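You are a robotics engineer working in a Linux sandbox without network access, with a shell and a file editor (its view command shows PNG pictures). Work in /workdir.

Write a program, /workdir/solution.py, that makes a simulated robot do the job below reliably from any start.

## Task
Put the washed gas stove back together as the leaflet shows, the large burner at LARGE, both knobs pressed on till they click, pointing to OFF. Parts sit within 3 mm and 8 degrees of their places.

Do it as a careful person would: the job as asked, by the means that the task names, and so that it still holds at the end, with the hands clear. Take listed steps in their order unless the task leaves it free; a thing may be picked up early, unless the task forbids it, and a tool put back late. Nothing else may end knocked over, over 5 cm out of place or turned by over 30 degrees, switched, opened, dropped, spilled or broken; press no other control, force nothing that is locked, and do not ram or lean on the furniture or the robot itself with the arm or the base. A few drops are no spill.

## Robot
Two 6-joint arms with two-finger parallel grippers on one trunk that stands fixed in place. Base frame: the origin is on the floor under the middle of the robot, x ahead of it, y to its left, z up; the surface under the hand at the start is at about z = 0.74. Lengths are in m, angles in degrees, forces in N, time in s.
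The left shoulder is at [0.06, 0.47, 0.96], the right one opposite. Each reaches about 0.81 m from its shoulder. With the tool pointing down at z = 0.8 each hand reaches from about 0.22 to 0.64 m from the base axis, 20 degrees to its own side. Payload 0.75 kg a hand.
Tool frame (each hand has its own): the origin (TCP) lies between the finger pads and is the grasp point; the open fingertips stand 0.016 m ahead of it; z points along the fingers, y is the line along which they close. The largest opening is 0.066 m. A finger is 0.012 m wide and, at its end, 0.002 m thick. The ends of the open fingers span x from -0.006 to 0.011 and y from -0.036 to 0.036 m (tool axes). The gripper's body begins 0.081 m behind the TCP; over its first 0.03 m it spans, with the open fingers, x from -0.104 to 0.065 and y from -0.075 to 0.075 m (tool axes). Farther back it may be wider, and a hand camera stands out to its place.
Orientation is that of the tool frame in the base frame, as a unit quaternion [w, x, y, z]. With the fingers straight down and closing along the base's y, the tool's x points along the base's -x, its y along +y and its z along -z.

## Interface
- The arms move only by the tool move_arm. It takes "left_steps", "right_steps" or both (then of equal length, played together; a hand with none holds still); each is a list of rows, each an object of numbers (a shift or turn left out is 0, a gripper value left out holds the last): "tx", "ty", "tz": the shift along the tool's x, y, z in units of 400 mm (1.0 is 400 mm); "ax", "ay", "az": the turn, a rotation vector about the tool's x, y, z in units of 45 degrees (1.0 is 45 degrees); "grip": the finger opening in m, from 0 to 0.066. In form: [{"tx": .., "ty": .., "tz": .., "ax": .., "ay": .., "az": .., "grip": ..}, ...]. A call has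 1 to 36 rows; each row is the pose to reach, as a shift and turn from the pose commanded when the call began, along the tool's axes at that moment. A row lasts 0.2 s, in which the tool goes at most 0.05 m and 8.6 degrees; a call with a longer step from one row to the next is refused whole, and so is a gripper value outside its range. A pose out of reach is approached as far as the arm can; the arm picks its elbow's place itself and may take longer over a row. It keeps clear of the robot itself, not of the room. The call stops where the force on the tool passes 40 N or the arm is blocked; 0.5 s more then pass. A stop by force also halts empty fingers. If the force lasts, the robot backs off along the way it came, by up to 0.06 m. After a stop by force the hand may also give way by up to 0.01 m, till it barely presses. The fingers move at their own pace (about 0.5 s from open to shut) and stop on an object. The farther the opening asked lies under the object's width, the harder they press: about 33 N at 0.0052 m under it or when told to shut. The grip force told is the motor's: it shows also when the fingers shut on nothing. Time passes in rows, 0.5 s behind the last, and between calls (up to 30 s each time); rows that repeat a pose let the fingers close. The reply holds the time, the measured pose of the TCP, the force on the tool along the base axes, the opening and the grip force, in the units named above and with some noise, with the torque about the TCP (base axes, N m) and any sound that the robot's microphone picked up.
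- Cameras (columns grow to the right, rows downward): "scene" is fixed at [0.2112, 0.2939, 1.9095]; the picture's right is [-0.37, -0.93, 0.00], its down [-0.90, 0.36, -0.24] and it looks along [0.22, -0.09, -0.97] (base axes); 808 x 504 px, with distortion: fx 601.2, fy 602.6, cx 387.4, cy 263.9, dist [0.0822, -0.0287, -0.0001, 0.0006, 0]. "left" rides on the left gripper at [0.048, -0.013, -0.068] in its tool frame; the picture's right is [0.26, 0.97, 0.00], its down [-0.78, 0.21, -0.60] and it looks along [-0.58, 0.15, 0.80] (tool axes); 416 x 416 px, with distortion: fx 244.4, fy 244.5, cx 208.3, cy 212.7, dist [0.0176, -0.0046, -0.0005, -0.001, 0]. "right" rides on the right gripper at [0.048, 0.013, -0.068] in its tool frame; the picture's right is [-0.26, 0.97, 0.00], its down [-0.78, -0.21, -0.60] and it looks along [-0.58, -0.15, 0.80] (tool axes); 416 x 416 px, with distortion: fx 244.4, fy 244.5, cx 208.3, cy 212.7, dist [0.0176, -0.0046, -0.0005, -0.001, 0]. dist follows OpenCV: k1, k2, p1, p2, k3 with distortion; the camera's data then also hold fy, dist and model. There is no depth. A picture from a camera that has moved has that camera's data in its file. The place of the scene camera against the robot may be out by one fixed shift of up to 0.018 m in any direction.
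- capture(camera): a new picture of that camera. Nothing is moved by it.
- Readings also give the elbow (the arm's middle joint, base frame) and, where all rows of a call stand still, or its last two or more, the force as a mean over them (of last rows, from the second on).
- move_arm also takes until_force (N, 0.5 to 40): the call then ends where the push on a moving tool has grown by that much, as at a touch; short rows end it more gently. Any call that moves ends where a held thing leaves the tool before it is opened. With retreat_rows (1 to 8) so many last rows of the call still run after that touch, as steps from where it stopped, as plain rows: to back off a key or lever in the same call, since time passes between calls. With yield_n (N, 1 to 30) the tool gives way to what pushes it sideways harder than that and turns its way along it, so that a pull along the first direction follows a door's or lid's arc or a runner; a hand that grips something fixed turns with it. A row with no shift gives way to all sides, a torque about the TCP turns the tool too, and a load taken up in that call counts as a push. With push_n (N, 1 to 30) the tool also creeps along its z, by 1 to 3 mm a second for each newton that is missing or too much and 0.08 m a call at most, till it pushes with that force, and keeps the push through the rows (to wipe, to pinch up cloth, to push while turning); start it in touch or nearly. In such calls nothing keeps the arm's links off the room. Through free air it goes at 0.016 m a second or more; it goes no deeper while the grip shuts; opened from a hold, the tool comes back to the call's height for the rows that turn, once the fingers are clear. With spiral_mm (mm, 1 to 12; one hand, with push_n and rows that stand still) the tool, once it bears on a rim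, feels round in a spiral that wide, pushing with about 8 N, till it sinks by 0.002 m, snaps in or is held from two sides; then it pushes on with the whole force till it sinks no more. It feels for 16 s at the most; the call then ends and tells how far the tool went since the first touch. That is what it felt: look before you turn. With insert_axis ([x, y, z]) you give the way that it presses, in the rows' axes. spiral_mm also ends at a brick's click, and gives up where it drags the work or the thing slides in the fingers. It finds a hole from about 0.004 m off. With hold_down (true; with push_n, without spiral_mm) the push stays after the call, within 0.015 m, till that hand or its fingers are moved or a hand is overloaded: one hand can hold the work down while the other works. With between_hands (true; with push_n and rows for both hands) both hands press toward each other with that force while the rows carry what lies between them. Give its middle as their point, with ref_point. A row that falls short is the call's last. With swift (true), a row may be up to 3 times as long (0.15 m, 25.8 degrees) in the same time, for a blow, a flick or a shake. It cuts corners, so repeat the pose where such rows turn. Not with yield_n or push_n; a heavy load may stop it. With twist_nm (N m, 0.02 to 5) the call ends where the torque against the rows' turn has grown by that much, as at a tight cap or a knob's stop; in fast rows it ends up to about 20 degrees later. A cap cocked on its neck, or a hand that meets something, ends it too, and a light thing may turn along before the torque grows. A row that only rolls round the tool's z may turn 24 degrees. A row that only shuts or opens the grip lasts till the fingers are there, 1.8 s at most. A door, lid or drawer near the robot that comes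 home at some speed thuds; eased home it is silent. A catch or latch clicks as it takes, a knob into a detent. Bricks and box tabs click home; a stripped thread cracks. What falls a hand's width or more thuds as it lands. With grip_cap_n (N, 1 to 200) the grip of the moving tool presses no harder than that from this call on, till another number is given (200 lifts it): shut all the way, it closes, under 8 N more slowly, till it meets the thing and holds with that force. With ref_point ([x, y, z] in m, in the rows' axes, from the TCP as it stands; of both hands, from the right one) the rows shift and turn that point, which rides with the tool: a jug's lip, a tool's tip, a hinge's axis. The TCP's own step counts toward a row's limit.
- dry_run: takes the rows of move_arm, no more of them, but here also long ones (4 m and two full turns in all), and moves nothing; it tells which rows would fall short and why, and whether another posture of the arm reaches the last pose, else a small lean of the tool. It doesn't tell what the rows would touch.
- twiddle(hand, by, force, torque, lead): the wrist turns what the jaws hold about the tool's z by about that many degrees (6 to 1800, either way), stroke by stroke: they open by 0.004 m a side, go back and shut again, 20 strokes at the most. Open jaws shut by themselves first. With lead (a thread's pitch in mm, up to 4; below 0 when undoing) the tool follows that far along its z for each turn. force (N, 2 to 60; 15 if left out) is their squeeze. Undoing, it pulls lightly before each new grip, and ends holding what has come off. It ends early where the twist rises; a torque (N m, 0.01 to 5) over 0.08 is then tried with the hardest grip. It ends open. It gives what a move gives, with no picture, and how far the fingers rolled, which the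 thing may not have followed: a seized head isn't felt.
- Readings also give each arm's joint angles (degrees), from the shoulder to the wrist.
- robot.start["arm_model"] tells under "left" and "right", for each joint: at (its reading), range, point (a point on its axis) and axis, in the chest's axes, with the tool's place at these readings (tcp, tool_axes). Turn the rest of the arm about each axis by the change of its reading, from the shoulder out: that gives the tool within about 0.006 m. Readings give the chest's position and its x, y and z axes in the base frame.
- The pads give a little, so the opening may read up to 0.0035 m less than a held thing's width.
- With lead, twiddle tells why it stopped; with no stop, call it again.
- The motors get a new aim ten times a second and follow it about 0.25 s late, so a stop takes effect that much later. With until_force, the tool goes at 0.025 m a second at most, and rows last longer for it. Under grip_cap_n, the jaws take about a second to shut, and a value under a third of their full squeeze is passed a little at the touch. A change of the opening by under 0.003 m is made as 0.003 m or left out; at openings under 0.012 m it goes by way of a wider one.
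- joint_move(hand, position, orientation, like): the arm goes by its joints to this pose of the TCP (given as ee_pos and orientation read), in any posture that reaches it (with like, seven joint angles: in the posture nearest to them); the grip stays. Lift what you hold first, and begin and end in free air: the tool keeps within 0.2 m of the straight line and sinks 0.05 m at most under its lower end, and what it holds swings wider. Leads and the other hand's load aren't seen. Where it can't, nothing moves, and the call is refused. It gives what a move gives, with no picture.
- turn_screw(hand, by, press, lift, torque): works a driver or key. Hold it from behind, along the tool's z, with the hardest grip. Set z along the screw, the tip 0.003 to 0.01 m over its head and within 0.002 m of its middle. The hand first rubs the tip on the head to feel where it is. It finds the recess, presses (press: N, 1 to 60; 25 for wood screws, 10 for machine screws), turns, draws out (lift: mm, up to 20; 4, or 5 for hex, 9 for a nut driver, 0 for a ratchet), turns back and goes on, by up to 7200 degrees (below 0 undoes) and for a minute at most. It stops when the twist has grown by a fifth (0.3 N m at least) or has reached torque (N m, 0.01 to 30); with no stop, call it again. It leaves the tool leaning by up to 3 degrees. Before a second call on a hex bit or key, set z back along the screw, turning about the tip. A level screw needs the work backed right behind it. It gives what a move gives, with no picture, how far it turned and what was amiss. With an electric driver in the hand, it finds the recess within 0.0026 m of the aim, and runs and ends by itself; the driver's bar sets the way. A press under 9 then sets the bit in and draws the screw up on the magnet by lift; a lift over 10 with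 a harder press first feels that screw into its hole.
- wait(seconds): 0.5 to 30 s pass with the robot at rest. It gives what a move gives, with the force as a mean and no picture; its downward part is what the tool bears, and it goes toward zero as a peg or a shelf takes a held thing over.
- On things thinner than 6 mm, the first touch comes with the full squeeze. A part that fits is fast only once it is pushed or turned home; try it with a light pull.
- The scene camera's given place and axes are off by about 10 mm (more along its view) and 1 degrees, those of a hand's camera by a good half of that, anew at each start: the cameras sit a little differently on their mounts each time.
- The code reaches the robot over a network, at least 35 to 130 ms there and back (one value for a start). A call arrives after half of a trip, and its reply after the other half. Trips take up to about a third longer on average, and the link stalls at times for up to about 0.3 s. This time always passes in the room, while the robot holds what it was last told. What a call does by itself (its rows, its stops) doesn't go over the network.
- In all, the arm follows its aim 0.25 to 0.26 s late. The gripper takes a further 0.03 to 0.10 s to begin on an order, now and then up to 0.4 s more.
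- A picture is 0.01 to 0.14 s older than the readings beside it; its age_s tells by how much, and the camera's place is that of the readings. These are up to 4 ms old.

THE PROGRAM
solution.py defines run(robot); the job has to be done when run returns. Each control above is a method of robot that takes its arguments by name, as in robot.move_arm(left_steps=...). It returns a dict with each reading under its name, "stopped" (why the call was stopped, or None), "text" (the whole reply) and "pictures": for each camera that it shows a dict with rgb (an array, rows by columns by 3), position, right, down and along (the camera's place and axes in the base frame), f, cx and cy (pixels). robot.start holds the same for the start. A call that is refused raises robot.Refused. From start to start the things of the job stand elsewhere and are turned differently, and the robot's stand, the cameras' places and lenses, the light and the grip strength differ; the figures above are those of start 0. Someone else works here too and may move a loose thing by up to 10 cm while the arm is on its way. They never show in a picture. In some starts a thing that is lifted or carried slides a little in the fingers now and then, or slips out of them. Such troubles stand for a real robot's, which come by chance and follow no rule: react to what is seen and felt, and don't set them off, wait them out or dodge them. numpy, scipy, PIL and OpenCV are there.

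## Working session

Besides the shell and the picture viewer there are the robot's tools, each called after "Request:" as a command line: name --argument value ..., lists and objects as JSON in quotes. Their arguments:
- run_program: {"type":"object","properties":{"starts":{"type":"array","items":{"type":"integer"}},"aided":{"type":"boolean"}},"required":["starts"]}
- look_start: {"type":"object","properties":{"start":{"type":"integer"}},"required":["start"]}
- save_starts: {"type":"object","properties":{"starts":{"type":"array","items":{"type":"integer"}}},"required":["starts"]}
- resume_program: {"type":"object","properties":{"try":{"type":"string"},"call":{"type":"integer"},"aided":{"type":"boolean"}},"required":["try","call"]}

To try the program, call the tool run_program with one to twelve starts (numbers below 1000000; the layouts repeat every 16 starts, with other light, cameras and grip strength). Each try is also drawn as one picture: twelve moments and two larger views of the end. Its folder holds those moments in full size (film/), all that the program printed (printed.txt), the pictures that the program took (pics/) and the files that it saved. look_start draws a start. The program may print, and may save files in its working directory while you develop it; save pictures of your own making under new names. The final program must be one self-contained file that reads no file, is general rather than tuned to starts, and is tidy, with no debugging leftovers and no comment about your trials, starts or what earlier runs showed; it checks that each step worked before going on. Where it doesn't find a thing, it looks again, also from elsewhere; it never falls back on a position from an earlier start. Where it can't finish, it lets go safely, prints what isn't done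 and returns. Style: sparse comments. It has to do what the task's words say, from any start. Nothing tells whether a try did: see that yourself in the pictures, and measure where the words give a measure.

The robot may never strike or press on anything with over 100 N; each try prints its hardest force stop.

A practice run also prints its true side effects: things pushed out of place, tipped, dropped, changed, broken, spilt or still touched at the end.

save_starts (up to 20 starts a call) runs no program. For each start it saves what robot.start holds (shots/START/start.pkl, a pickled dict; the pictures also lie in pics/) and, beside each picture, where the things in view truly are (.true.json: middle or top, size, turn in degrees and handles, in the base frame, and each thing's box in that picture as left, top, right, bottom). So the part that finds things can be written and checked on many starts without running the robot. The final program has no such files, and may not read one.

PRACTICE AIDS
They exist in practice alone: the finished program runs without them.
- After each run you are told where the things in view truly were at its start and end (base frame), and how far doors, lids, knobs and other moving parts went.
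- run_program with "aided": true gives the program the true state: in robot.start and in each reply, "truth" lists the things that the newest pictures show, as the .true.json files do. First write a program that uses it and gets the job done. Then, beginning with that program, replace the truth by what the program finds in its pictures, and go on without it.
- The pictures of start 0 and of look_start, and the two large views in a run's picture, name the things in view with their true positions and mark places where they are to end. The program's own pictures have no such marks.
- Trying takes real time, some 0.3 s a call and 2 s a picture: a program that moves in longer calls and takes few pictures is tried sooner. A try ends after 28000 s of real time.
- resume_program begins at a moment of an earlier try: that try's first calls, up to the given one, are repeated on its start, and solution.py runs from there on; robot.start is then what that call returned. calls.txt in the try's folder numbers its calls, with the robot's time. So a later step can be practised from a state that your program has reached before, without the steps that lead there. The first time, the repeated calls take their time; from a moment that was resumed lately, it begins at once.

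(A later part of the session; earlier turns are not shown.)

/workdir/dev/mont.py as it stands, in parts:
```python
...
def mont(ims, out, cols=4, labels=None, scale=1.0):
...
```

```bash
cd /workdir; cat src/a_geom.py; cat runs/029_start4812/calls.txt | awk '{printf "%s; ", $0} END{print ""}' | cut -c1-200; wc -l runs/029_start4812/calls.txt; cat dev/show.py; ls runs/029_start4812/film
```

```text
"""Puts a two-burner gas stove back together in the order of its leaflet.

Every part is found and followed by fitting the outline of a simple solid model to
the pictures. The arms calibrate themselves on the stove first; each part is then
steered onto its seat by the hand camera and checked after it has been let go.
"""
from collections import namedtuple

import cv2
import numpy as np
from scipy.optimize import least_squares
from scipy.spatial.transform import Rotation

MM = 1e-3
DEG = np.pi / 180
BOARD_Z = 0.746
DECK = 0.0553
UP = np.array([0, 0, 1.0])


class Miss(Exception):
    """A step did not work and has to be tried afresh."""


# ---------------------------------------------------------------- poses

def rx(a):
    c, s = np.cos(a * DEG), np.sin(a * DEG)
    return np.array([[1, 0, 0], [0, c, -s], [0, s, c]])


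def ry(a):
    c, s = np.cos(a * DEG), np.sin(a * DEG)
    return np.array([[c, 0, s], [0, 1, 0], [-s, 0, c]])


def rz(a):
    c, s = np.cos(a * DEG), np.sin(a * DEG)
    return np.array([[c, -s, 0], [s, c, 0], [0, 0, 1]])


def rotvec(R):
    return Rotation.from_matrix(R).as_rotvec()


def pose(R=None, p=(0, 0, 0)):
    T = np.eye(4)
    if R is not None:
        T[:3, :3] = R
    T[:3, 3] = p
    return T


def shift(x=0.0, y=0.0, z=0.0):
    return pose(None, (x, y, z))


def inv(T):
    return pose(T[:3, :3].T, -T[:3, :3].T @ T[:3, 3])


def apply(T, X):
    return np.asarray(X, float) @ T[:3, :3].T + T[:3, 3]


def nudge(x):
    return pose(cv2.Rodrigues(np.asarray(x[3:6], float))[0], x[:3])


def twist(T):
    return np.r_[T[:3, 3], rotvec(T[:3, :3])]


def between(A, B, f):
    turn = cv2.Rodrigues(rotvec(A[:3, :3].T @ B[:3, :3]) * f)[0]
    return pose(A[:3, :3] @ turn, A[:3, 3] + f * (B[:3, 3] - A[:3, 3]))


def yaw_of(T):
    return np.arctan2(T[1, 0] - T[0, 1], T[0, 0] + T[1, 1]) / DEG


def lean_of(T):
    return np.arccos(np.clip(T[2, 2], -1, 1)) / DEG


def level(T):
    return pose(rz(yaw_of(T)), T[:3, 3])


def wrap(a, period=360):
    return (a + period / 2) % period - period / 2


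def pointing(azimuth, tilt):
    """Tool axes for fingers that lean `tilt` degrees from straight down toward `azimuth`."""
    return rz(azimuth) @ ry(-tilt) @ np.diag([-1.0, 1.0, -1.0])


def spread(*sigmas):
    """Prior of a pose from three shifts in mm and three turns in degrees."""
    return np.array(sigmas, float) * [MM, MM, MM, DEG, DEG, DEG]


def grid(*axes):
    return np.stack(np.meshgrid(*axes), -1).reshape(-1, len(axes))


# ---------------------------------------------------------------- solids (given in mm)

# How each material looks: brightness, red against blue, red against green.
ANY, BLACK, BRASS, STEEL, ALU, BOARD, BLUE, RED, WHITE, GLOSS = range(10)
LOOK = np.array([[1.15, 0.15, 0.1], [0.3, 0.12, 0.1], [0.9, 0.85, 0.4], [1.2, 0.28, 0.2],
                 [1.15, 0.2, 0.12], [1.15, -0.08, -0.1], [0.85, -0.65, -0.35],
                 [0.4, 0.6, 0.9], [1.6, 0.15, 0.1], [0.7, 0.25, 0.15]])


class Tube:
    def __init__(self, material, r, z0, z1, bore=0.0, at=(0, 0)):
        self.material = material
        self.r, self.z0, self.z1, self.bore = r * MM, z0 * MM, z1 * MM, bore * MM
        self.centre = np.array([*at, 0.0]) * MM
        n = int(np.clip(4.5 * r, 32, 220))
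        a = np.arange(n) * 2 * np.pi / n
        out, along = np.c_[np.cos(a), np.sin(a), 0 * a], np.c_[-np.sin(a), np.cos(a), 0 * a]
        self.flat = bool(z1 - z0 < 0.3)
        rims = [(r, z) for r in (self.r, self.bore) if r for z in (self.z0, self.z1)[self.flat:]]
        self.points = np.vstack([out * r + [0, 0, z] for r, z in rims]) + self.centre
        self.steps = np.vstack([along * r * 2 * np.pi / n for r, _ in rims])

    def hit(self, eye, d):
        o = eye - self.centre
        a = d[:, 0] ** 2 + d[:, 1] ** 2 + 1e-12
        b, c = (o[0] * d[:, 0] + o[1] * d[:, 1]) / a, (o[0] ** 2 + o[1] ** 2) / a
        dz = np.where(np.abs(d[:, 2]) < 1e-9, 1e-9, d[:, 2])
        ta, tb = (self.z0 - o[2]) / dz, (self.z1 - o[2]) / dz
        half = np.sqrt(np.maximum(b * b - c + self.r ** 2 / a, 0))
        t0, t1 = np.maximum(np.minimum(ta, tb), -b - half), np.minimum(np.maximum(ta, tb), -b + half)
        if self.bore:
            half = np.sqrt(np.maximum(b * b - c + self.bore ** 2 / a, 0))
            t0 = np.where(np.abs(t0 + b) < half, half - b, t0)
        return np.where((t0 < t1) & (t0 > 0), t0, np.inf)

    def edges(self, eye):
        o = eye - self.centre
        far = np.hypot(o[0], o[1])
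        if self.flat or far < self.r * 1.05:
            return self.points, self.steps
        n = max(2, int((self.z1 - self.z0) / (1.2 * MM)))
        z = np.tile(self.z0 + (np.arange(n) + 0.5) / n * (self.z1 - self.z0), 2)
        a = np.repeat(np.arctan2(o[1], o[0]) + np.array([-1, 1]) * np.arccos(self.r / far), n)
        sides = np.c_[self.r * np.cos(a), self.r * np.sin(a), z] + self.centre
        up = np.tile([0, 0, (self.z1 - self.z0) / n], (2 * n, 1))
        return np.vstack([self.points, sides]), np.vstack([self.steps, up])


class GlossyWall(Tube):
    """A wall that mirrors the ground at grazing angles, so that its foot shows only from the side."""

    def edges(self, eye):
        foot = slice(len(self.points) // 4)
        P, steps = self.points[foot], self.steps[foot]
        facing = ((eye - P)[:, :2] * P[:, :2]).sum(1) > 0.3 * self.r * np.linalg.norm(eye - P, axis=1)
        return P[facing], steps[facing]


class Box:
    """A box, or a frustum where `top` gives other x and y bounds for its upper face.

    A backdrop is seen a little farther away than it is, so that it never hides what stands on it.
    """

    def __init__(self, material, lo, hi, marks, yaw=0, top=None, backdrop=False):
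        self.material, self.recess = material, 0.025 * backdrop
        x0, y0, x1, y1 = top or (lo[0], lo[1], hi[0], hi[1])
        V = [(x, y, lo[2]) for y in (lo[1], hi[1]) for x in (lo[0], hi[0])]
        V = np.array(V + [(x, y, hi[2]) for y in (y0, y1) for x in (x0, x1)]) @ rz(yaw).T * MM
        a, b, c = V[np.array([(0, 2, 4), (1, 3, 5), (0, 1, 4), (2, 3, 6), (0, 1, 2), (4, 5, 6)]).T]
        N = np.cross(b - a, c - a)
        self.normals = N * (np.sign((N * (a - V.mean(0))).sum(1)) / np.linalg.norm(N, axis=1))[:, None]
        self.offsets = (self.normals * a).sum(1)
        runs = [(V[i], (V[i | bit] - V[i]) / n, k) for bit, n in zip((1, 2, 4), marks)
                for i in range(8) if not i & bit for k in range(n)]
        self.points = np.array([v + (k + 0.5) * e for v, e, k in runs]).reshape(-1, 3)
        self.steps = np.array([e for _, e, _ in runs]).reshape(-1, 3)

    def hit(self, eye, d):
        k = d @ self.normals.T
        t = (self.offsets - self.normals @ eye) / np.where(np.abs(k) < 1e-9, 1e-9, k)
        t0, t1 = np.where(k <= -1e-9, t, -np.inf).max(1), np.where(k > -1e-9, t, np.inf).min(1)
        return np.where((t0 < t1) & (t0 > 0), t0 + self.recess, np.inf)

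    def edges(self, eye):
        return self.points, self.steps


def finger_model(opening):
    w, body = opening / MM / 2, []
    for s in (1, -1):
        for z0, z1, marks in ((-30, 16, (8, 0, 40)), (-62, -30, (0, 0, 0))):
            ends = []
            for z in (z0, z1):
                f = (16 - z) / 46
                y = sorted((s * (w + 0.1 + 4.35 * f), s * (w + 1.85 + 19.6 * f)))
                ends.append((-2.2 - 16 * f, y[0], 7.8 + 9.4 * f, y[1]))
            body.append(Box(BLACK, (*ends[0][:2], z0), (*ends[0][2:], z1), marks, top=ends[1]))
    return body


# The stove's frame: origin in the middle of its deck, x toward its back, y to its left.
JET_X, SPINDLE_X, BURNER_Y, DOT_Y = 28.5, -87.1, 100.0, 168.0
HALF_DEPTH, HALF_WIDTH = 115.4, 200.9
LEAFLET_X = 134.0
TABLE = [Box(BOARD, (-298, -438, -62), (362, 438, -DECK / MM), (0, 0, 0), backdrop=True),
         Box(WHITE, (LEAFLET_X, -205, -56), (LEAFLET_X + 2, 205, 210), (0, 0, 0), top=(345, -205, 347, 205))]


def stove_model(large):
    x, y = HALF_DEPTH, HALF_WIDTH
    body = [Box(STEEL, (-x, -y, -5.8), (x, y, 0), (40, 70, 0), backdrop=True),
            Box(RED, (3 - x, 3 - y, -45), (x - 3, y - 3, -5.8), (0, 0, 0), backdrop=True)]
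    for s in (1, -1):
        body += [Tube(BRASS, 13.65, 0, 15.6, at=(JET_X, s * BURNER_Y)),
                 Tube(BRASS, 12.45, 15.6, 16.85, at=(JET_X, s * BURNER_Y)),
                 Tube(BLACK, 10.85, 0, 2.9, at=(SPINDLE_X, s * BURNER_Y)),
                 Tube(STEEL, 3.85, 2.9, 15.5, at=(SPINDLE_X, s * BURNER_Y)),
                 Tube(BLUE, 7.95 if s == large else 5.95, 0, 0.1, at=(SPINDLE_X, s * DOT_Y))]
    return body


class Kind:
    """A sort of part, in mm.

    period: turn in degrees after which it looks the same (0: round); grips: place of the
    fingertips, azimuth and sideways lean of the hand in the part's frame; width: thickness
    between the pads; seat: height of its foot over the deck when fitted; entry: how far over
    that it meets what guides it; farther: how much too far off its shading makes it seem there.
    """

    def __init__(self, name, body, radius, height, period, grips, width, seat, entry, farther):
        self.name, self.body, self.period = name, body, period
        self.radius, self.height, self.width = radius * MM, height * MM, width * MM
        self.grips = [(np.array(p) * MM, azimuth, lean) for p, azimuth, lean in grips]
        self.seat, self.entry, self.farther = seat * MM, entry * MM, farther * MM
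        self.material = body[0].material
        self.opening = min(0.066, self.width + 0.018)


def base_kind(size, r):
    body = [Tube(ALU, 19.6, 0, 17.4), Tube(ALU, r, 17.4, 23.9), Tube(ALU, 9.2, 23.9, 29.55, 5.85),
            Tube(BLACK, 5.85, 29.35, 29.45)]
    return Kind(size + " burner base", body, r, 29.6, 0, [((0, 0, 13.5), 0, 0)], 2 * r, 2.4, 14.3, 0.6)


def ring_kind(size, r):
    body = [Tube(BRASS, r, 0, 12.8, 11.1)]
    return Kind(size + " flame ring", body, r, 12.8, 0, [((0, 0, 3), 0, 0)], 2 * r, 26.4, 5.7, 0.95)


def cap_kind(size, r):
    body = [Tube(BLACK, r, 6.7, 12.9), Tube(BLACK, 9, 0, 6.7)]
    return Kind(size + " burner cap", body, r, 15.5, 0, [((0, 0, 5), 0, 0)], 2 * r, 32.7, 6.5, 1.2)


# A pan hangs a little askew in the pinch on its rim; the hand leans so that it stays level.
PAN = Kind("drip pan", [GlossyWall(BLACK, 59.7, 3.2, 10.8, 56.7), Tube(GLOSS, 59.7, 10.8, 10.81, 56.7),
                        Tube(BLACK, 56.7, 0, 1.8, 15.25), Tube(GLOSS, 56.7, 1.8, 1.81, 15.25)], 59.7, 11.6, 0,
           [((0, 58.2, 1.5), 0, -6.5), ((0, -58.2, 1.5), 0, 6.5)], 2.5, 0, 16.7, 0.3)
SUPPORT = Kind("pan support", [Tube(BLACK, 69.1, 0, 7.2, 61.3)]
               + [Box(BLACK, (62.4, -3.7, 7.2), (68.4, 3.7, 46), (0, 0, 14), a) for a in range(0, 360, 90)]
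               + [Box(BLACK, (34.7, -3.7, 46), (68.4, 3.7, 59.3), (14, 3, 6), a) for a in range(0, 360, 90)],
               69, 61, 90, [((-43, 0, 46), 0, 0)], 7.5, 0, 11.6, 0.4)
KNOB = Kind("knob", [Tube(BLACK, 18.6, 0, 5.9), Box(BLACK, (-16.9, -6.95, 5.9), (16.9, 6.95, 24.6), (20, 8, 10)),
                     Box(WHITE, (2.8, -1.7, 24.6), (16.7, 1.7, 24.8), (12, 3, 0))],
            18.6, 24.8, 360, [((0, 0, 10), 0, 0), ((0, 0, 10), 180, 0)], 14, 2.2, 13.3, 1.2)
BASES = base_kind("large", 28.1), base_kind("small", 21.05)
RINGS = ring_kind("large", 27.2), ring_kind("small", 20)
CAPS = cap_kind("large", 29.1), cap_kind("small", 22)
# The leaflet's steps, each as (part for the large burner, part for the small one).
STEPS = [(PAN, PAN), BASES, RINGS, CAPS, (SUPPORT, SUPPORT), (KNOB, KNOB)]
KINDS = [PAN, *BASES, *RINGS, *CAPS, SUPPORT, KNOB]


1 0.9 s joint_move; 2 8.2 s move_arm; 3 9.1 s joint_move; 4 17.0 s move_arm; 5 18.2 s move_arm; 6 18.3 s capture; 7 25.4 s move_arm; 8 25.5 s capture; 9 26.6 s capture; 10 30.6 s move_arm; 11 30.7 s c
439 runs/029_start4812/calls.txt
"""show.py RUN call[,call...] [cols] [scale] [crop x0,y0,x1,y1] -> tmp/a.png"""
import sys,glob,cv2; sys.path.insert(0,'/workdir/dev')
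from mont import mont
run=sorted(glob.glob('/workdir/runs/*_start%s'%sys.argv[1]))[-1]; calls=[int(c) for c in sys.argv[2].split(',')]
ims=[cv2.imread(f'{run}/fit{c:03d}.jpg')[...,::-1] for c in calls]
if len(sys.argv)>5:
    x0,y0,x1,y1=map(int,sys.argv[5].split(',')); ims=[i[y0:y1,x0:x1] for i in ims]
mont(ims,'/workdir/tmp/a.png',int(sys.argv[3]) if len(sys.argv)>3 else 2,calls,float(sys.argv[4]) if len(sys.argv)>4 else 1.0)
00_0s.png
01_36s.png
02_74s.png
03_118s.png
04_171s.png
05_255s.png
06_326s.png
07_456s.png
08_611s.png
09_761s.png
10_844s.png
11_984s.png
```

View /workdir/runs/029_start4812/film.png

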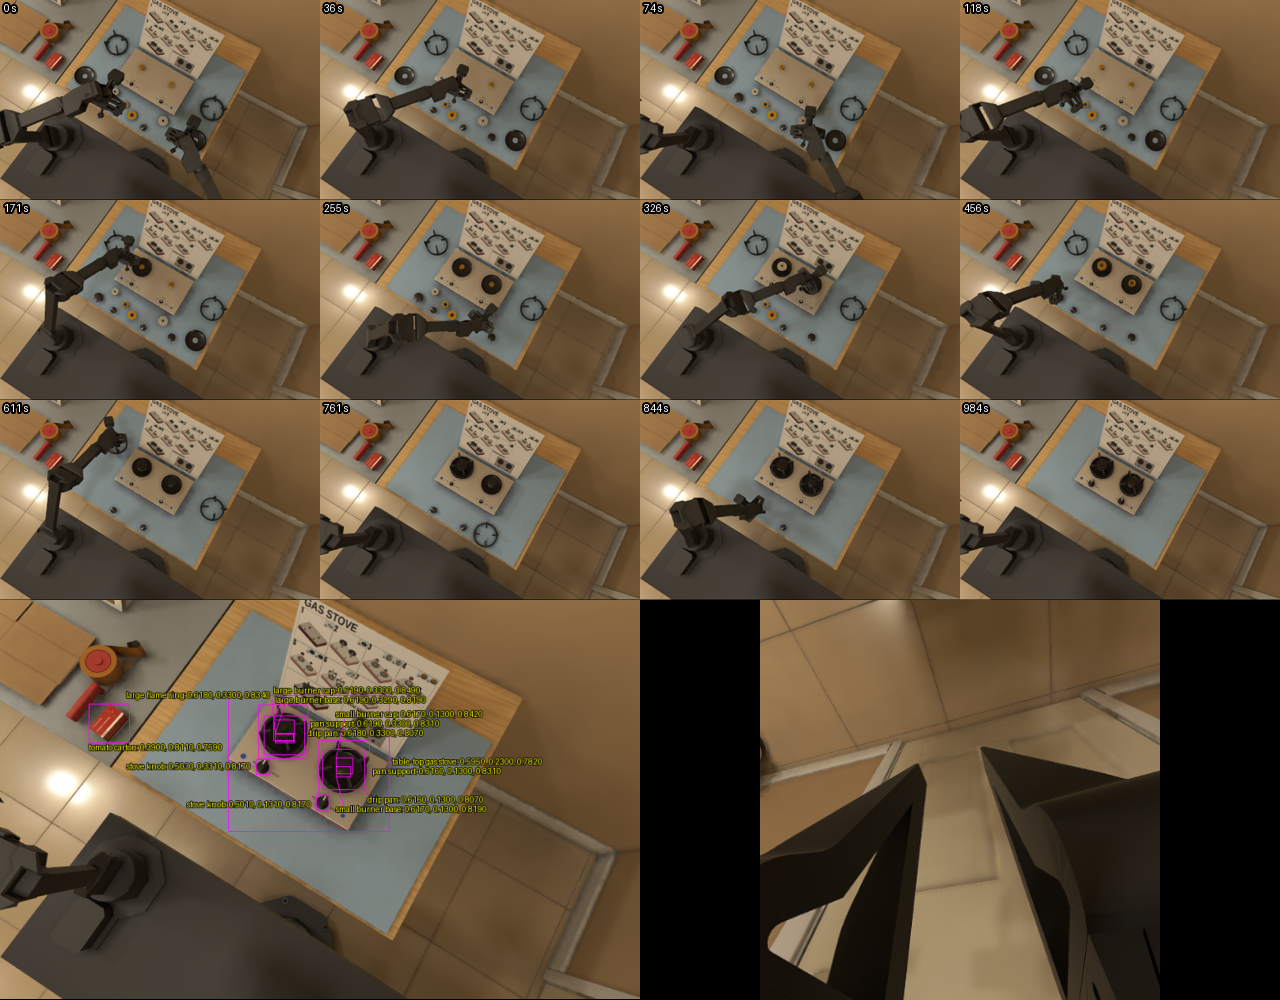

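```bash
cd /workdir; awk '$2>440 && $2<590' runs/029_start4812/calls.txt | awk '{printf "%s:%s:%s ", $1,$2,substr($4,1,3)} END{print ""}'; ls runs/029_start4812/pics/*.png | sed 's/.*\///;s/.png//' | awk -F_ '$1>=195 && $1<=300' | tr '\n' ' '; cat runs/029_start4812/pics/256_scene.json | head -c 600; cat dev/mont.py
```

```text
200:441.1:mov 201:444.3:mov 202:444.5:cap 203:456.4:mov 204:457.6:mov 205:457.8:cap 206:460.9:mov 207:461.0:cap 208:463.2:mov 209:464.7:mov 210:466.1:mov 211:466.2:cap 212:467.9:mov 213:470.1:mov 214:470.2:cap 215:474.6:mov 216:476.0:mov 217:478.6:mov 218:479.5:joi 219:485.7:mov 220:485.8:cap 221:496.3:mov 222:496.4:cap 223:499.7:mov 224:499.9:cap 225:502.3:mov 226:504.0:mov 227:505.4:mov 228:505.5:cap 229:507.2:mov 230:509.4:mov 231:509.5:cap 232:516.4:mov 233:516.6:cap 234:522.7:mov 235:522.9:cap 236:525.4:mov 237:526.8:mov 238:526.9:cap 239:529.2:mov 240:529.4:cap 241:531.4:mov 242:532.8:mov 243:535.0:mov 244:537.9:mov 245:538.0:cap 246:549.0:mov 247:549.2:cap 248:552.3:mov 249:553.7:mov 250:553.8:cap 251:556.1:mov 252:556.2:cap 253:557.8:mov 254:560.0:mov 255:560.2:cap 256:566.1:mov 257:566.2:cap 258:573.5:mov 259:573.6:cap 260:576.0:mov 261:577.4:mov 262:577.5:cap 263:579.8:mov 264:580.0:cap 265:582.0:mov 266:583.4:mov 267:585.7:mov 268:588.5:mov 269:588.6:cap 
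196_left 198_left 200_left 203_left 209_left 212_left 214_left 218_left 221_left 224_left 227_left 229_left 231_left 236_left 240_left 242_left 246_left 249_left 256_scene 258_left 260_left 264_left 267_left 270_left 272_left 275_left 277_left 282_left 285_left 288_left 290_left 293_left 295_left 297_left 300_left {"position": [0.2509, 0.0444, 1.8566], "right": [0.5076, -0.8616, 0.0], "down": [-0.8425, -0.4963, -0.2092], "along": [0.1803, 0.1062, -0.9779], "f": 484.5, "cx": 387.4, "cy": 263.9, "fy": 485.6, "dist": [0.0822, -0.0287, -0.0001, 0.0006, 0], "model": "radial", "age_s": 0.071}import sys, cv2, numpy as np
def mont(ims, out, cols=4, labels=None, scale=1.0):
    ims=[cv2.resize(i,None,fx=scale,fy=scale,interpolation=cv2.INTER_CUBIC if scale>1 else cv2.INTER_AREA) if scale!=1 else i.copy() for i in ims]
    h=max(i.shape[0] for i in ims); w=max(i.shape[1] for i in ims)
    rows=(len(ims)+cols-1)//cols
    W=np.zeros((rows*h,min(cols,len(ims))*w,3),np.uint8)
    for k,i in enumerate(ims):
        if i.ndim==2: i=np.dstack([i]*3)
        i=np.ascontiguousarray(i)
        if labels: cv2.putText(i,str(labels[k]),(3,14),0,0.5,(255,255,0),1)
        W[(k//cols)*h:(k//cols)*h+i.shape[0],(k%cols)*w:(k%cols)*w+i.shape[1]]=i
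    cv2.imwrite(out,W[...,::-1])
```

```bash
cd /workdir; cat > tmp/m.py <<'E'
import sys,cv2; sys.path.insert(0,'/workdir/dev')
from mont import mont
run=sys.argv[1]; ns=sys.argv[2].split(',')
import glob
ims=[cv2.imread(glob.glob(f'{run}/pics/{int(n):03d}_*.png')[0])[...,::-1] for n in ns]
import numpy as np
ims=[np.clip(255*(i/255.)**0.6,0,255).astype(np.uint8) for i in ims]
mont(ims,'/workdir/tmp/a.png',int(sys.argv[3]),ns,float(sys.argv[4]))
E
python3 tmp/m.py runs/029_start4812 171,175,180,183,185,187,190,194,196,198,200,203 4 0.8
```

```text
(no output)
```

View /workdir/tmp/a.png

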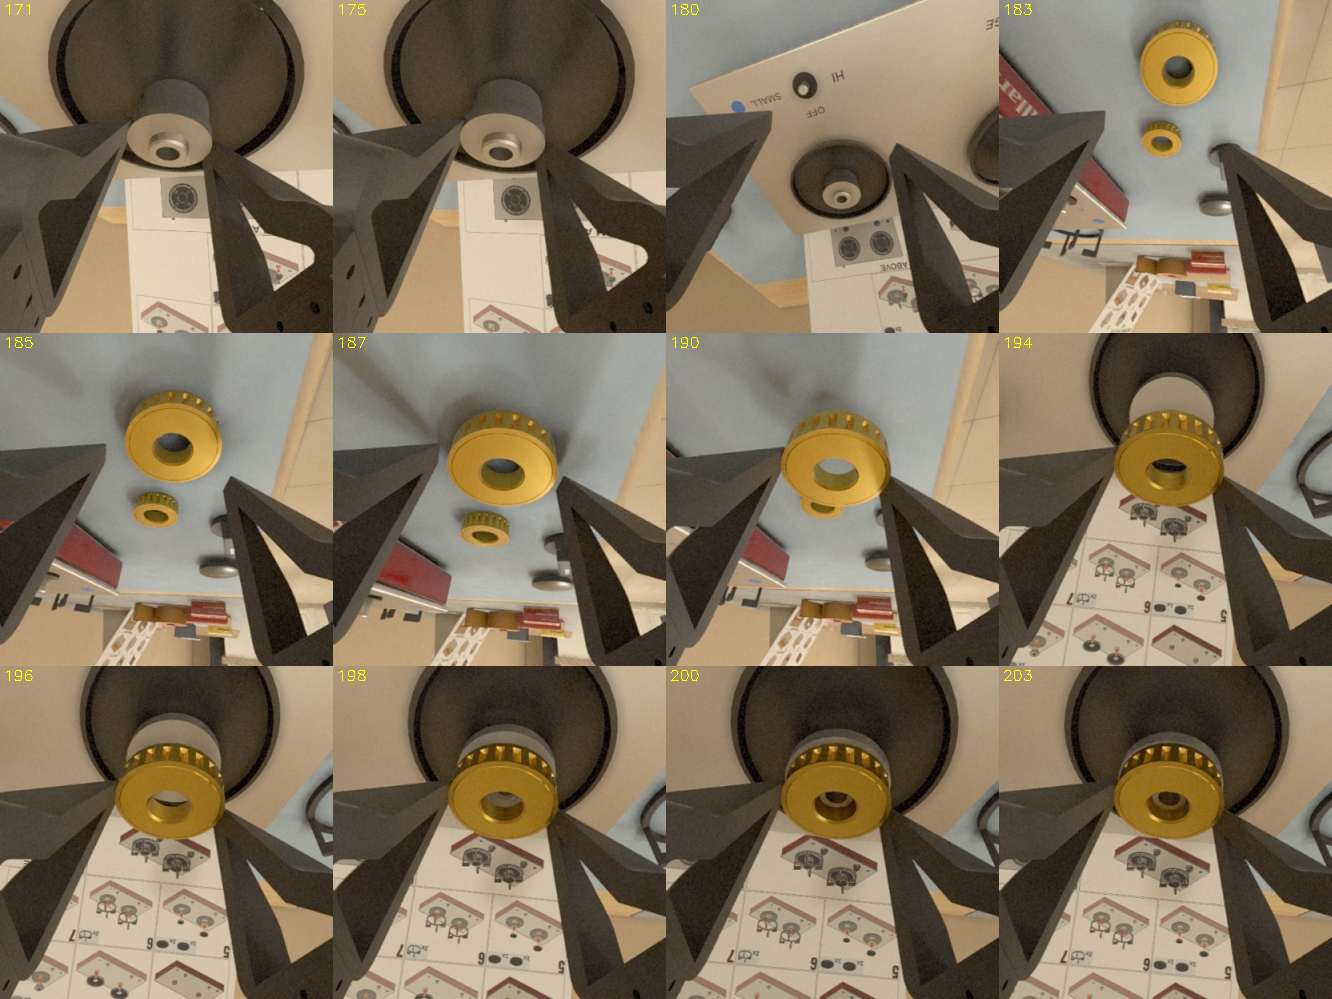

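```bash
cd /workdir; python3 tmp/m.py runs/029_start4812 242,246,249,258,260,264,267,270,272,275,277,282 4 0.8
```

```text
(no output)
```

View /workdir/tmp/a.png

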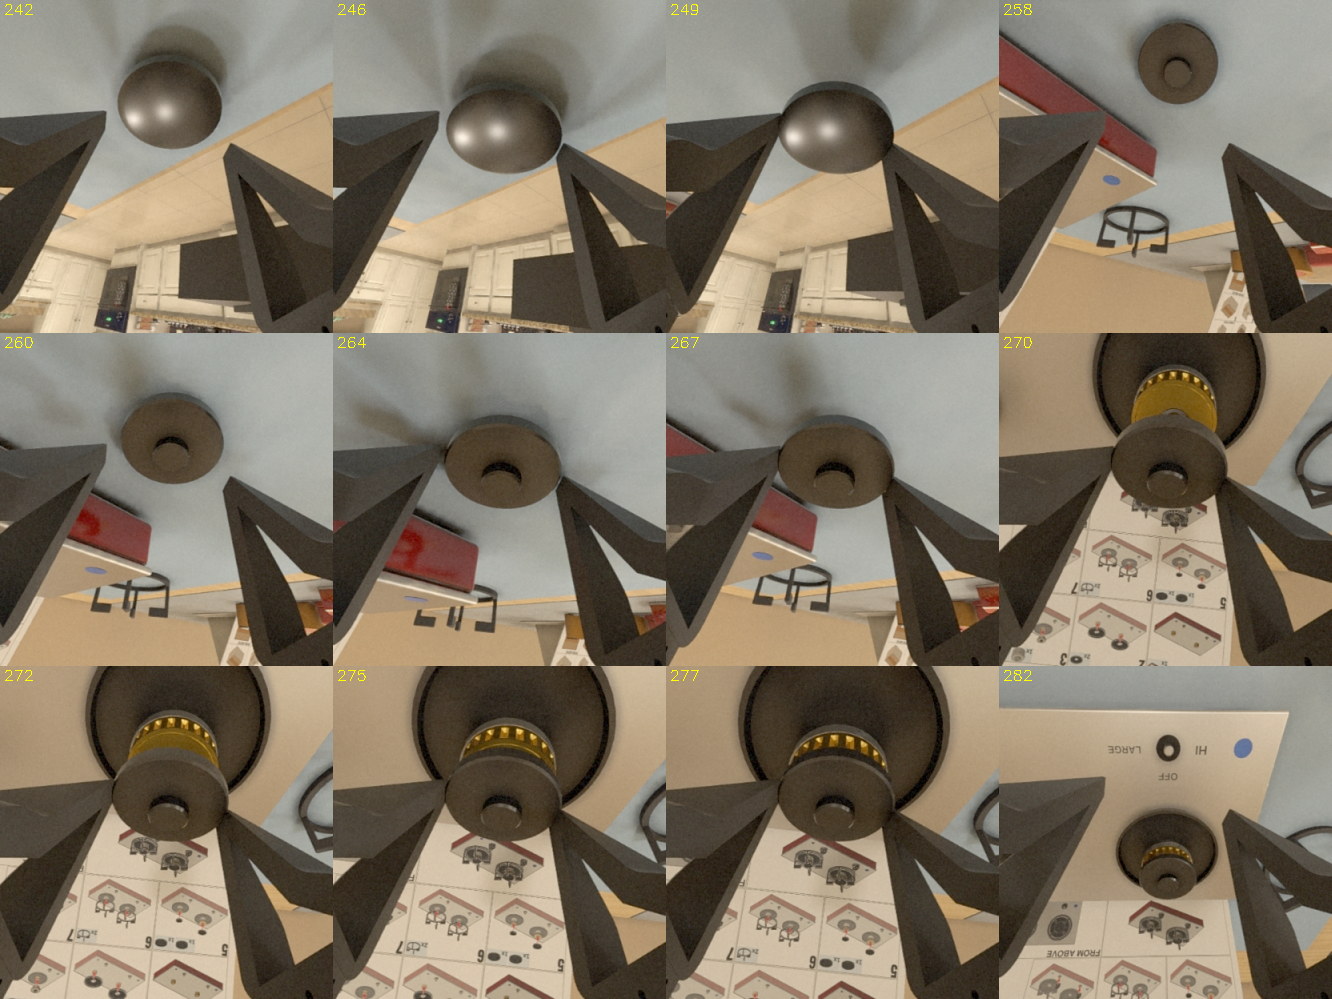

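```bash
cd /workdir; cat src/c_arm.py src/d_plan.py
```

```text
# ---------------------------------------------------------------- arms

UPPER, FORE, HAND = np.hypot(0.3, 0.05955), 0.3, 0.2
BEND = np.arctan2(0.05955, 0.3) / DEG
WRIST_TO_TOOL = ry(-90) @ pointing(0, 0)
RANGE = np.array([(-110, 110), (-60, 68.5), (24, 150), (-110, 110), (14, 120), (-168, 168)])
# For each joint, the least turn that it follows, and how far it gives for each N m, in degrees.
STICKY = np.array([0.2, 0.35, 0.35, 0, 0, 0.7])
SOFTNESS = np.array([0.2, 0.21, 0.6, 1.0, 0.7, 1.0])
PAD = np.array([2.5, 0, 11]) * MM


def frames(q):
    """Origin and axes of the shoulder, elbow, wrist and tool, from the shoulder."""
    waist = rz(q[0])
    elbow = waist @ ry(q[1] + BEND)[:, 2] * UPPER
    forearm = waist @ ry(q[1] + q[2] - 90) @ rx(q[3])
    wrist = elbow + forearm[:, 0] * FORE
    tool = forearm @ ry(q[4]) @ rx(q[5]) @ WRIST_TO_TOOL
    return pose(waist), pose(forearm, elbow), pose(forearm, wrist), pose(tool, wrist + tool[:, 2] * HAND)


def strains(q, heading):
    """For each joint, the terms by which it stops off its command: fixed, weight, friction, and local."""
    waist, elbow, wrist, tool = frames(q)
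    pitch = waist[:3, 1]
    levers = [(0 * UP, UP), (3.4 * elbow[:3, 3] + 0.9 * wrist[:3, 3], pitch), ((tool - elbow)[:3, 3], pitch),
              (tool[:3, 2], wrist[:3, 0]), (tool[:3, 2], wrist[:3, 1]), (tool[:3, 0], tool[:3, 2])]
    load = np.array([np.cross(UP, lever) @ axis for lever, axis in levers])
    return np.c_[np.ones(6), load, -heading * (1 + 0.55 * np.abs(load) * (np.arange(6) == 1)), np.ones(6)]


def hand_points(side, opening):
    """Points on the outside of a hand, in its tool frame: fingers first."""
    w = opening / MM / 2
    fingers = [(x, s * (w + 2 + 19.6 * f), 16 - 46 * f) for s in (1, -1) for f in (0, 0.25, 0.5, 0.8, 1.2, 1.7)
               for x in (-2.2 - 16 * f, 7.8 + 9.4 * f)]
    camera = grid((46, 64), (-15 * side - 9, -15 * side + 9), (-86, -70))
    body = grid((-28, 28), (-75, -38, 0, 38, 75), (-81, -111))
    back = np.vstack([grid((-104,), (-21, 21), (-96, -125)), grid((-35, 35), (-35, 35), (-150, -200, -235))])
    return np.vstack([fingers, camera, body, back]) * MM


class Arm:
    """One arm. Poses are true ones, as far as the joint offsets have been calibrated."""

    def __init__(self, robot, name):
        self.robot, self.name, self.side = robot, name, 1 if name == "left" else -1
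        self.shoulder = np.array([0.06, 0.47 * self.side, 0.96])
        self.offsets, self.hold, self.clicked = np.zeros(6), None, False
        # The weights of strains() in degrees, learnt on the way, and their covariance.
        self.give = np.array([(0, 0, 0.3, 0), (0.29, 0.9, 0.44, 0), (0.25, 0.77, 0.42, 0),
                              (0.1, -0.1, 0.05, 0), (0, 0.15, 0.1, 0), (-0.05, -1.1, 0.25, 0)])
        self.doubt = np.array([np.diag([0.01, 0.02, f, 0]) for f in (0.015, 0.01, 0.015, 0.005, 0.005, 0.01)])
        self.take(robot.start)
        self.command = self.read
        self.mount = inv(self.read) @ Picture(robot.start["pictures"][name]).T

    def forward(self, q):
        return shift(*self.shoulder) @ frames(q)[3]

    def inverse(self, T):
        w = T[:3, 3] - HAND * T[:3, 2] - self.shoulder
        d = min(np.linalg.norm(w), UPPER + FORE - 1e-6)
        bend = np.arccos((d * d - UPPER ** 2 - FORE ** 2) / (2 * UPPER * FORE))
        rise = np.arctan2(np.hypot(w[0], w[1]), w[2]) - np.arctan2(FORE * np.sin(bend), UPPER + FORE * np.cos(bend))
        q = np.array([np.arctan2(w[1], w[0]), rise, bend]) / DEG + [0, -BEND, BEND]
        W = (rz(q[0]) @ ry(q[1] + q[2] - 90)).T @ T[:3, :3] @ WRIST_TO_TOOL.T
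        wrist = np.arctan2(W[1, 0], -W[2, 0]), np.arccos(np.clip(W[0, 0], -1, 1)), np.arctan2(W[0, 1], W[0, 2])
        return np.r_[q, np.array(wrist) / DEG]

    def slack(self, T):
        """Degrees that the joint nearest to its limit has to spare."""
        q = self.inverse(T) - self.offsets
        return min((q - RANGE[:, 0]).min(), (RANGE[:, 1] - q).min())

    def take(self, reply):
        w, *xyz = reply[self.name + "_orientation"]
        self.read = pose(Rotation.from_quat([*xyz, w]).as_matrix(), reply[self.name + "_ee_pos"])
        self.opening = reply[self.name + "_gripper_width"]
        self.force = np.array(reply[self.name + "_contact_force"])
        self.clicked |= any(sound in str(reply.get("heard")) for sound in ("snap", "click"))
        self.reply = reply

    @property
    def q(self):
        return self.inverse(self.read) + self.offsets

    @property
    def pose(self):
        return self.forward(self.q)

    @property
    def holding(self):
        width = self.hold.part.kind.width if self.hold else np.inf
        return max(width - 4.5 * MM, 0.8 * MM) < self.opening < width + 3 * MM

    def look(self):
        """A new picture and where its camera stands."""
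        return Picture(self.robot.capture(camera=self.name)["pictures"][self.name]), self.pose @ self.mount

    def fingers(self):
        return finger_model(self.opening), inv(self.mount)

    def call(self, control, **arguments):
        try:
            self.take(getattr(self.robot, control)(**arguments))
        except self.robot.Refused as refusal:
            raise Miss("the %s arm refused a move: %s" % (self.name, refusal))

    def send(self, commands, grip=None):
        """Plays commanded poses, with rows put in where a step would be too long."""
        rows, last = [], self.command
        for T in commands:
            step = inv(last) @ T
            n = int(max(np.linalg.norm(step[:3, 3]) / 0.047, np.linalg.norm(rotvec(step[:3, :3])) / (8.2 * DEG))) + 1
            rows += [between(last, T, (k + 1) / n) for k in range(n)]
            last = T
        while rows:
            part, rows, steps = rows[:36], rows[36:], []
            for T in part:
                D = inv(self.command) @ T
                values = np.r_[D[:3, 3] / 0.4, rotvec(D[:3, :3]) / (45 * DEG)]
                steps.append(dict(zip(("tx", "ty", "tz", "ax", "ay", "az"), map(float, values))))
                if grip is not None:
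                    steps[-1]["grip"] = float(grip)
            self.call("move_arm", **{self.name + "_steps": steps})
            self.command = part[-1]
            if self.reply["stopped"] or "out of reach" in self.reply["text"]:
                self.command = self.read
                raise Miss("the %s arm was stopped: %s" % (self.name, self.reply["stopped"] or "out of reach"))

    def aim(self, q, heading=0):
        """The command under which the joints stop at q when they come the way of `heading`."""
        reading = np.clip(q - self.offsets, *(RANGE + [-8, 8]).T)
        return self.forward(reading - (strains(q, heading) * self.give).sum(1))

    def jump(self, T):
        """Goes to T by the robot's own joint move, which also fixes the commanded pose."""
        T = self.aim(self.inverse(T))
        *xyz, w = map(float, Rotation.from_matrix(T[:3, :3]).as_quat())
        self.call("joint_move", hand=self.name, position=[float(v) for v in T[:3, 3]], orientation=[w, *xyz])
        self.command = T

    def learn(self, q, heading, run):
        """Kalman update from where the joints stopped short of q, after turning one way by `run`."""
        error, terms = self.q - q, strains(q, heading)
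        for j in np.flatnonzero((np.abs(run) >= 1.4 * STICKY) & (np.abs(error) < 1.5)):
            h, P = terms[j], self.doubt[j]
            gain = P @ h / (h @ P @ h + (0.08, 0.13, 0.18, 0.2, 0.22, 0.2)[j] ** 2)
            self.give[j] += gain * error[j]
            self.doubt[j] = P - np.outer(gain, h @ P)

    def follow(self, path, grip=None, touching=False):
        """Runs through joint angles, each joint led by its friction, and relaxes at the end."""
        rows, last, run = [], self.q, np.zeros(6)
        kept = np.exp(-np.abs(path[-1] - last).max() / 40)
        self.give[:, 3] *= kept
        self.doubt[:, 3] *= kept
        self.doubt[:, :, 3] *= kept
        self.doubt[:, 3, 3] += (1 - kept ** 2) * np.array([0.06, 0.12, 0.18, 0.2, 0.2, 0.12]) ** 2 + 0.0005
        for q in path:
            heading = np.clip((q - last) * len(path) / 0.03, -1, 1)
            run = (run * (run * heading > 0) + q - last) * (np.abs(heading) == 1)
            rows.append(self.aim(q, heading))
            last = q
        self.send(rows + [rows[-1]] * 2 + [self.aim(last)], grip)
        if not touching:
            self.learn(last, heading, run)

    def line(self, A, B, step):
        n = int(max(np.linalg.norm((B - A)[:3, 3]) / step, np.linalg.norm(rotvec(A[:3, :3].T @ B[:3, :3])) / DEG / 4)) + 1
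        return [self.inverse(between(A, B, (k + 1) / n)) for k in range(n)]

    def points(self):
        """The outside of the hand and of what it holds."""
        points = hand_points(self.side, 0.066)
        if self.hold:
            a = np.arange(0, 2 * np.pi, np.pi / 6)
            rim = np.c_[np.cos(a), np.sin(a), 0 * a] * self.hold.part.kind.radius
            points = np.vstack([points, apply(self.hold.T, rim)])
        return points

    def carrying(self, T):
        """The tool's pose with the held part at T. Where reach is short, the part keeps some of its lean."""
        for share in (1, 0.5, 0):
            tool = T @ inv(pose(between(self.hold.nominal, self.hold.T, share)[:3, :3], self.hold.T[:3, 3]))
            if self.slack(tool) > -4:
                break
        return tool

    def raised(self, T, floor):
        return shift(z=max(0.0, floor - apply(T, self.points())[:, 2].min())) @ T

    def travel(self, T, floor, grip=None):
        """Rises, crosses to T with everything above the height `floor`, and sinks to T."""
        start, points = self.pose, self.points()
        A, B = self.raised(start, floor), self.raised(T, floor)
        path = self.line(start, A, 0.012) if A[2, 3] > start[2, 3] + 2 * MM else []
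        qa, qb = self.inverse(A), self.inverse(B)
        n = int(max(np.abs(qb - qa).max() / 4.5, np.linalg.norm((B - A)[:3, 3]) / 0.022)) + 2
        for f in np.arange(1, n + 1) / n:
            q = qa + (qb - qa) * f * f * (3 - 2 * f)
            X = apply(self.forward(q), points)
            lowest = X[X[:, 2].argmin()]
            q[1] -= max(0.0, floor - lowest[2]) / np.linalg.norm((lowest - self.shoulder)[:2]) / DEG
            path.append(q)
        self.follow(path + (self.line(B, T, 0.012) if B[2, 3] > T[2, 3] + 0.1 * MM else []), grip)

    def rise(self, height):
        self.steer(shift(z=height) @ self.pose, PAD, tries=1, touching=True)

    def joints_for(self, T, point):
        """Joint angles that bring `point` of the tool to its place in T; tiny turns of sticky joints are left out."""
        now, q, goal = self.q, self.inverse(T), apply(T, point)
        free = np.abs(q - now) >= STICKY
        free[1] |= abs(goal - apply(self.pose, point))[2] > 1.8 * MM
        q = np.where(free, q, now)

        def misfit(q):
            here = self.forward(q)
            return np.r_[apply(here, point) - goal, rotvec(here[:3, :3] @ T[:3, :3].T)] / spread(0.2, 0.2, 1, 0.7, 0.7, 0.7)

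        for _ in range(2):
            r = misfit(q)
            J = np.stack([misfit(q + 0.01 * e) - r for e in np.eye(6)[free]], 1) * 100
            q[free] -= np.linalg.solve(J.T @ J + 0.1 * np.eye(free.sum()), J.T @ r)
        return q

    def steer(self, T, point, within=1.2 * MM, tries=2, touching=False):
        """Goes a short way, and again until the readings put `point` within reach of its place."""
        for attempt in range(tries):
            off = apply(self.pose, point) - apply(T, point)
            if attempt and np.hypot(*off[:2]) < within and abs(off[2]) < max(1.5 * within, 1.4 * MM):
                return
            start, q = self.q, self.joints_for(T, point)
            path = self.line(self.pose, self.forward(q), 0.006)
            for k, row in enumerate(path):
                row[[0, 3, 5]] = (start + (q - start) * (k + 1) / len(path))[[0, 3, 5]]
            self.follow(path, touching=touching)

    def feel(self, T, point, radius, turns=4):
        """Goes a short way while the wrist leads the fingertips round a widening spiral."""
        start, q, f = self.q, self.joints_for(T, point), np.linspace(0, 1, 8 * turns + 1)[1:]
        path = start + np.outer(f, q - start)
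        swing = np.minimum(np.minimum(1.3 * f, 8 * (1 - f)), 1) * radius / HAND / DEG * np.exp(2j * np.pi * turns * f)
        path[:, 3] += swing.real / np.sin(q[4] * DEG)
        path[:, 4] += swing.imag
        self.follow(path, touching=True)

    def push(self, force):
        """Loads the joints where they stand, so that the pads press with about this force."""
        q = self.q
        tip = apply(self.forward(q), PAD)
        torque = np.array([apply(self.forward(q + 0.01 * e), PAD) - tip for e in np.eye(6)]) @ force / (0.01 * DEG)
        self.send([self.aim(q + SOFTNESS * torque, np.clip(torque, -1, 1))] * 3)

    def relax(self):
        self.follow([self.q], touching=True)

    def grip(self, opening):
        self.send([self.command] * 3, opening)

# ---------------------------------------------------------------- the bench and the ways across it

TILTS = (0, 10, 18, 24, 30, 35, 40, 45, 50, 54, 57)
Leg = namedtuple("Leg", "cost part arm grip end")
NO_WAY = Leg(np.inf, None, None, None, None)


class Part:
    def __init__(self, kind, T):
        self.kind, self.T = kind, T
        # How far the part ended from where it was seen in the fingers, when last let go on its seat.
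        self.bias = np.zeros(3)

    @property
    def on_stove(self):
        return self.T[2, 3] > BOARD_Z + DECK / 2


def grip_pose(grip, tilt):
    """The tool in the frame of the part that it holds."""
    tips, azimuth, lean = grip
    R = rx(lean) @ pointing(azimuth, tilt)
    return pose(R, tips + UP * (5 * np.cos(tilt * DEG) + 7 * np.sin(tilt * DEG)) * MM - R @ PAD)


def cheapest(*legs):
    return min(legs, key=lambda leg: leg.cost)


class Bench:
    """Where the stove, the loose parts and the parts fitted on each side are."""

    def __init__(self, stove, large):
        self.stove, self.large, self.body = stove, large, stove_model(large)
        self.loose, self.fitted = [], {1: [], -1: []}

    def parts(self, skip=()):
        return [p for p in self.loose + self.fitted[1] + self.fitted[-1] if p not in skip]

    def lacking(self, kind):
        return sum(step.count(kind) for step in STEPS) - sum(p.kind is kind for p in self.parts())

    def due(self, side):
        """The kinds of part that come next on one side."""
        return (STEPS + [()])[len(self.fitted[side])]

    def scenery(self, view, skip=()):
        things = [(self.body, self.stove), (TABLE, self.stove)] + [(p.kind.body, p.T) for p in self.parts(skip)]
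        return [(body, view @ T) for body, T in things]

    def seat(self, kind, side):
        x = SPINDLE_X if kind is KNOB else JET_X
        return self.stove @ pose(rz(45 if kind is SUPPORT else 0), (x * MM, side * BURNER_Y * MM, kind.seat))

    def guide(self, kind, side):
        """The seat of a part, drawn toward the fitted part that guides it."""
        seat = self.seat(kind, side)
        for p in self.fitted[side]:
            if kind in RINGS and p.kind in BASES or kind in CAPS and p.kind in RINGS or (kind, p.kind) == (SUPPORT, PAN):
                seat[:2, 3] += 0.6 * (p.T - seat)[:2, 3]
        return seat

    def sits(self, part, side, within):
        kind, off = part.kind, inv(self.seat(part.kind, side)) @ part.T
        turned = abs(wrap(yaw_of(off), kind.period)) if kind.period else 0
        return np.linalg.norm(off[:2, 3]) < within and abs(off[2, 3]) < 2.6 * MM and max(lean_of(off), turned) < 5

    def ceiling(self, skip=()):
        """A height at which a hand clears everything on the bench."""
        return max([self.stove[2, 3] + 0.017] + [p.T[2, 3] + p.kind.height for p in self.parts(skip)]) + 0.022

    def room(self, X, skip=(), deck=True):
        """How near the points X come to anything but the board."""
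        S = apply(inv(self.stove), X) / MM
        gaps = [np.maximum(X[:, 0] - 0.19, X[:, 2] - 0.84),
                np.maximum(0.78 * (LEAFLET_X - S[:, 0]) + 0.62 * (S[:, 2] + DECK / MM), np.abs(S[:, 1]) - 215) * MM]
        if deck:
            gaps.append((np.abs(S) - [HALF_DEPTH + 8, HALF_WIDTH, 0] + np.minimum(S, 0) * [0, 0, 2]).max(1) * MM)
        for x, radius in ((JET_X, 14), (SPINDLE_X, 11)):
            gaps.append(np.maximum(np.hypot(S[:, 0] - x, np.abs(S[:, 1]) - BURNER_Y) - radius, S[:, 2] - 17) * MM)
        for p in self.parts(skip):
            d = X - p.T[:3, 3]
            gaps.append(np.maximum(np.hypot(d[:, 0], d[:, 1]) - p.kind.radius, d[:, 2] - p.kind.height))
        return min(g.min() for g in gaps)

    def stance(self, arm, part, T, grip):
        """The best of the equal ways to hold a part at T by `grip`: (cost, turn about its axis)."""
        kind, wrist, best = part.kind, apply(grip, [0, 0, -HAND]), (np.inf, 0)
        if np.linalg.norm(T[:2, 3] - arm.shoulder[:2]) - np.linalg.norm(wrist[:2]) > UPPER + FORE + 0.02:
            return best
        points = hand_points(arm.side, kind.opening)
        skip = [part] + [p for p in self.parts() if np.linalg.norm((p.T - T)[:2, 3]) < (0.06 if p.kind is PAN else 0.012)]
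        on_stove = T[2, 3] > BOARD_Z + DECK / 2
        seated = on_stove and min(np.linalg.norm((self.seat(kind, s) - T)[:2, 3]) for s in (1, -1)) < 0.012
        headroom = apply(T @ grip, points[24:])[:, 2].min() - BOARD_Z - DECK * on_stove
        lift = shift(z=max(0.03, self.ceiling([part]) - T[2, 3]))
        for turn in np.arange(0, 360, kind.period or 10):
            tool = T @ pose(rz(turn)) @ grip
            slack = arm.slack(tool)
            if slack > 0:
                slack = min(slack, arm.slack(lift @ tool))
            if slack > 0:
                room = min(headroom, self.room(apply(tool, points[24 * seated:]), skip, not on_stove))
                if room > 3 * MM:
                    q = arm.inverse(tool)
                    cost = 12 / (slack + 3) + 0.01 / min(room, 0.03) + (q[3] / 90) ** 2 + (q[5] / 200) ** 2
                    best = min(best, (cost, turn))
        return best

    def holds(self, arms, part, T, tilts):
        """All ways to hold a part at T, best first."""
        legs = [Leg(self.stance(arm, part, T, grip)[0] + ((tilt - 18) / 25) ** 2, part, arm, grip, T)
                for arm in arms for tilt in tilts for grip in (grip_pose(g, tilt) for g in part.kind.grips)]
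        return sorted((leg for leg in legs if leg.cost < np.inf), key=lambda leg: leg.cost)

    def extend(self, holds, T):
        """The best of some holds if the part is to be held at T as well."""
        best = NO_WAY
        for leg in holds:
            if leg.cost < best.cost:
                best = cheapest(best, leg._replace(cost=leg.cost + self.stance(leg.arm, leg.part, T, leg.grip)[0]))
        return best

    def free_spots(self, part):
        """Poses in which a part can be put down on the board, each with a cost for being hemmed in."""
        r, period = part.kind.radius, part.kind.period
        step = 0.04 if part.kind is SUPPORT else max(0.015, 0.06 - r)
        for x, y in grid(np.arange(-0.29 + r, 0.1, step), np.arange(-0.43 + r, 0.43 - r, step)):
            T = self.stove @ shift(x, y, -DECK)
            gap = self.room(T[None, :3, 3], [part]) - r
            if gap > 0.008 and x < -HALF_DEPTH * MM or gap > 0.04:
                for turn in np.arange(0, period or 1, 30):
                    yield 0.015 / min(gap, 0.03), T @ pose(rz(turn))

    def plan(self, arms, part, goal):
        """The next leg of a part: to its goal, or to a place where it can be taken in a better way."""
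        last = self.holds(arms, part, goal, TILTS[2:])
        best = self.extend(last, part.T)
        if best.cost > 6 and last:
            first = self.holds(arms, part, part.T, TILTS)
            for cost, T in self.free_spots(part):
                cost += self.extend(last[:4], T).cost
                if cost + 1 < best.cost:
                    leg = self.extend(first, T)
                    best = cheapest(best, leg._replace(cost=cost + leg.cost, end=T))
        return best

    def make_room(self, arms, part, goal):
        """A leg that clears a place between the arms for a part that has to change hands."""
        best = NO_WAY
        for other in sorted(self.loose, key=lambda p: abs(p.T[1, 3] + 0.03)):
            if other is part or best.arm:
                continue
            self.loose.remove(other)
            then = self.plan(arms, part, goal)
            self.loose.append(other)
            first = self.holds(arms, other, other.T, TILTS)[:6] if then.arm else []
            for cost, T in self.free_spots(other) if first else ():
                if min(np.linalg.norm((T - U)[:2, 3]) for U in (then.end, part.T, other.T)) > 0.15:
                    leg = self.extend(first, T)
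                    best = cheapest(best, leg._replace(cost=cost + leg.cost, end=T))
        return best
```

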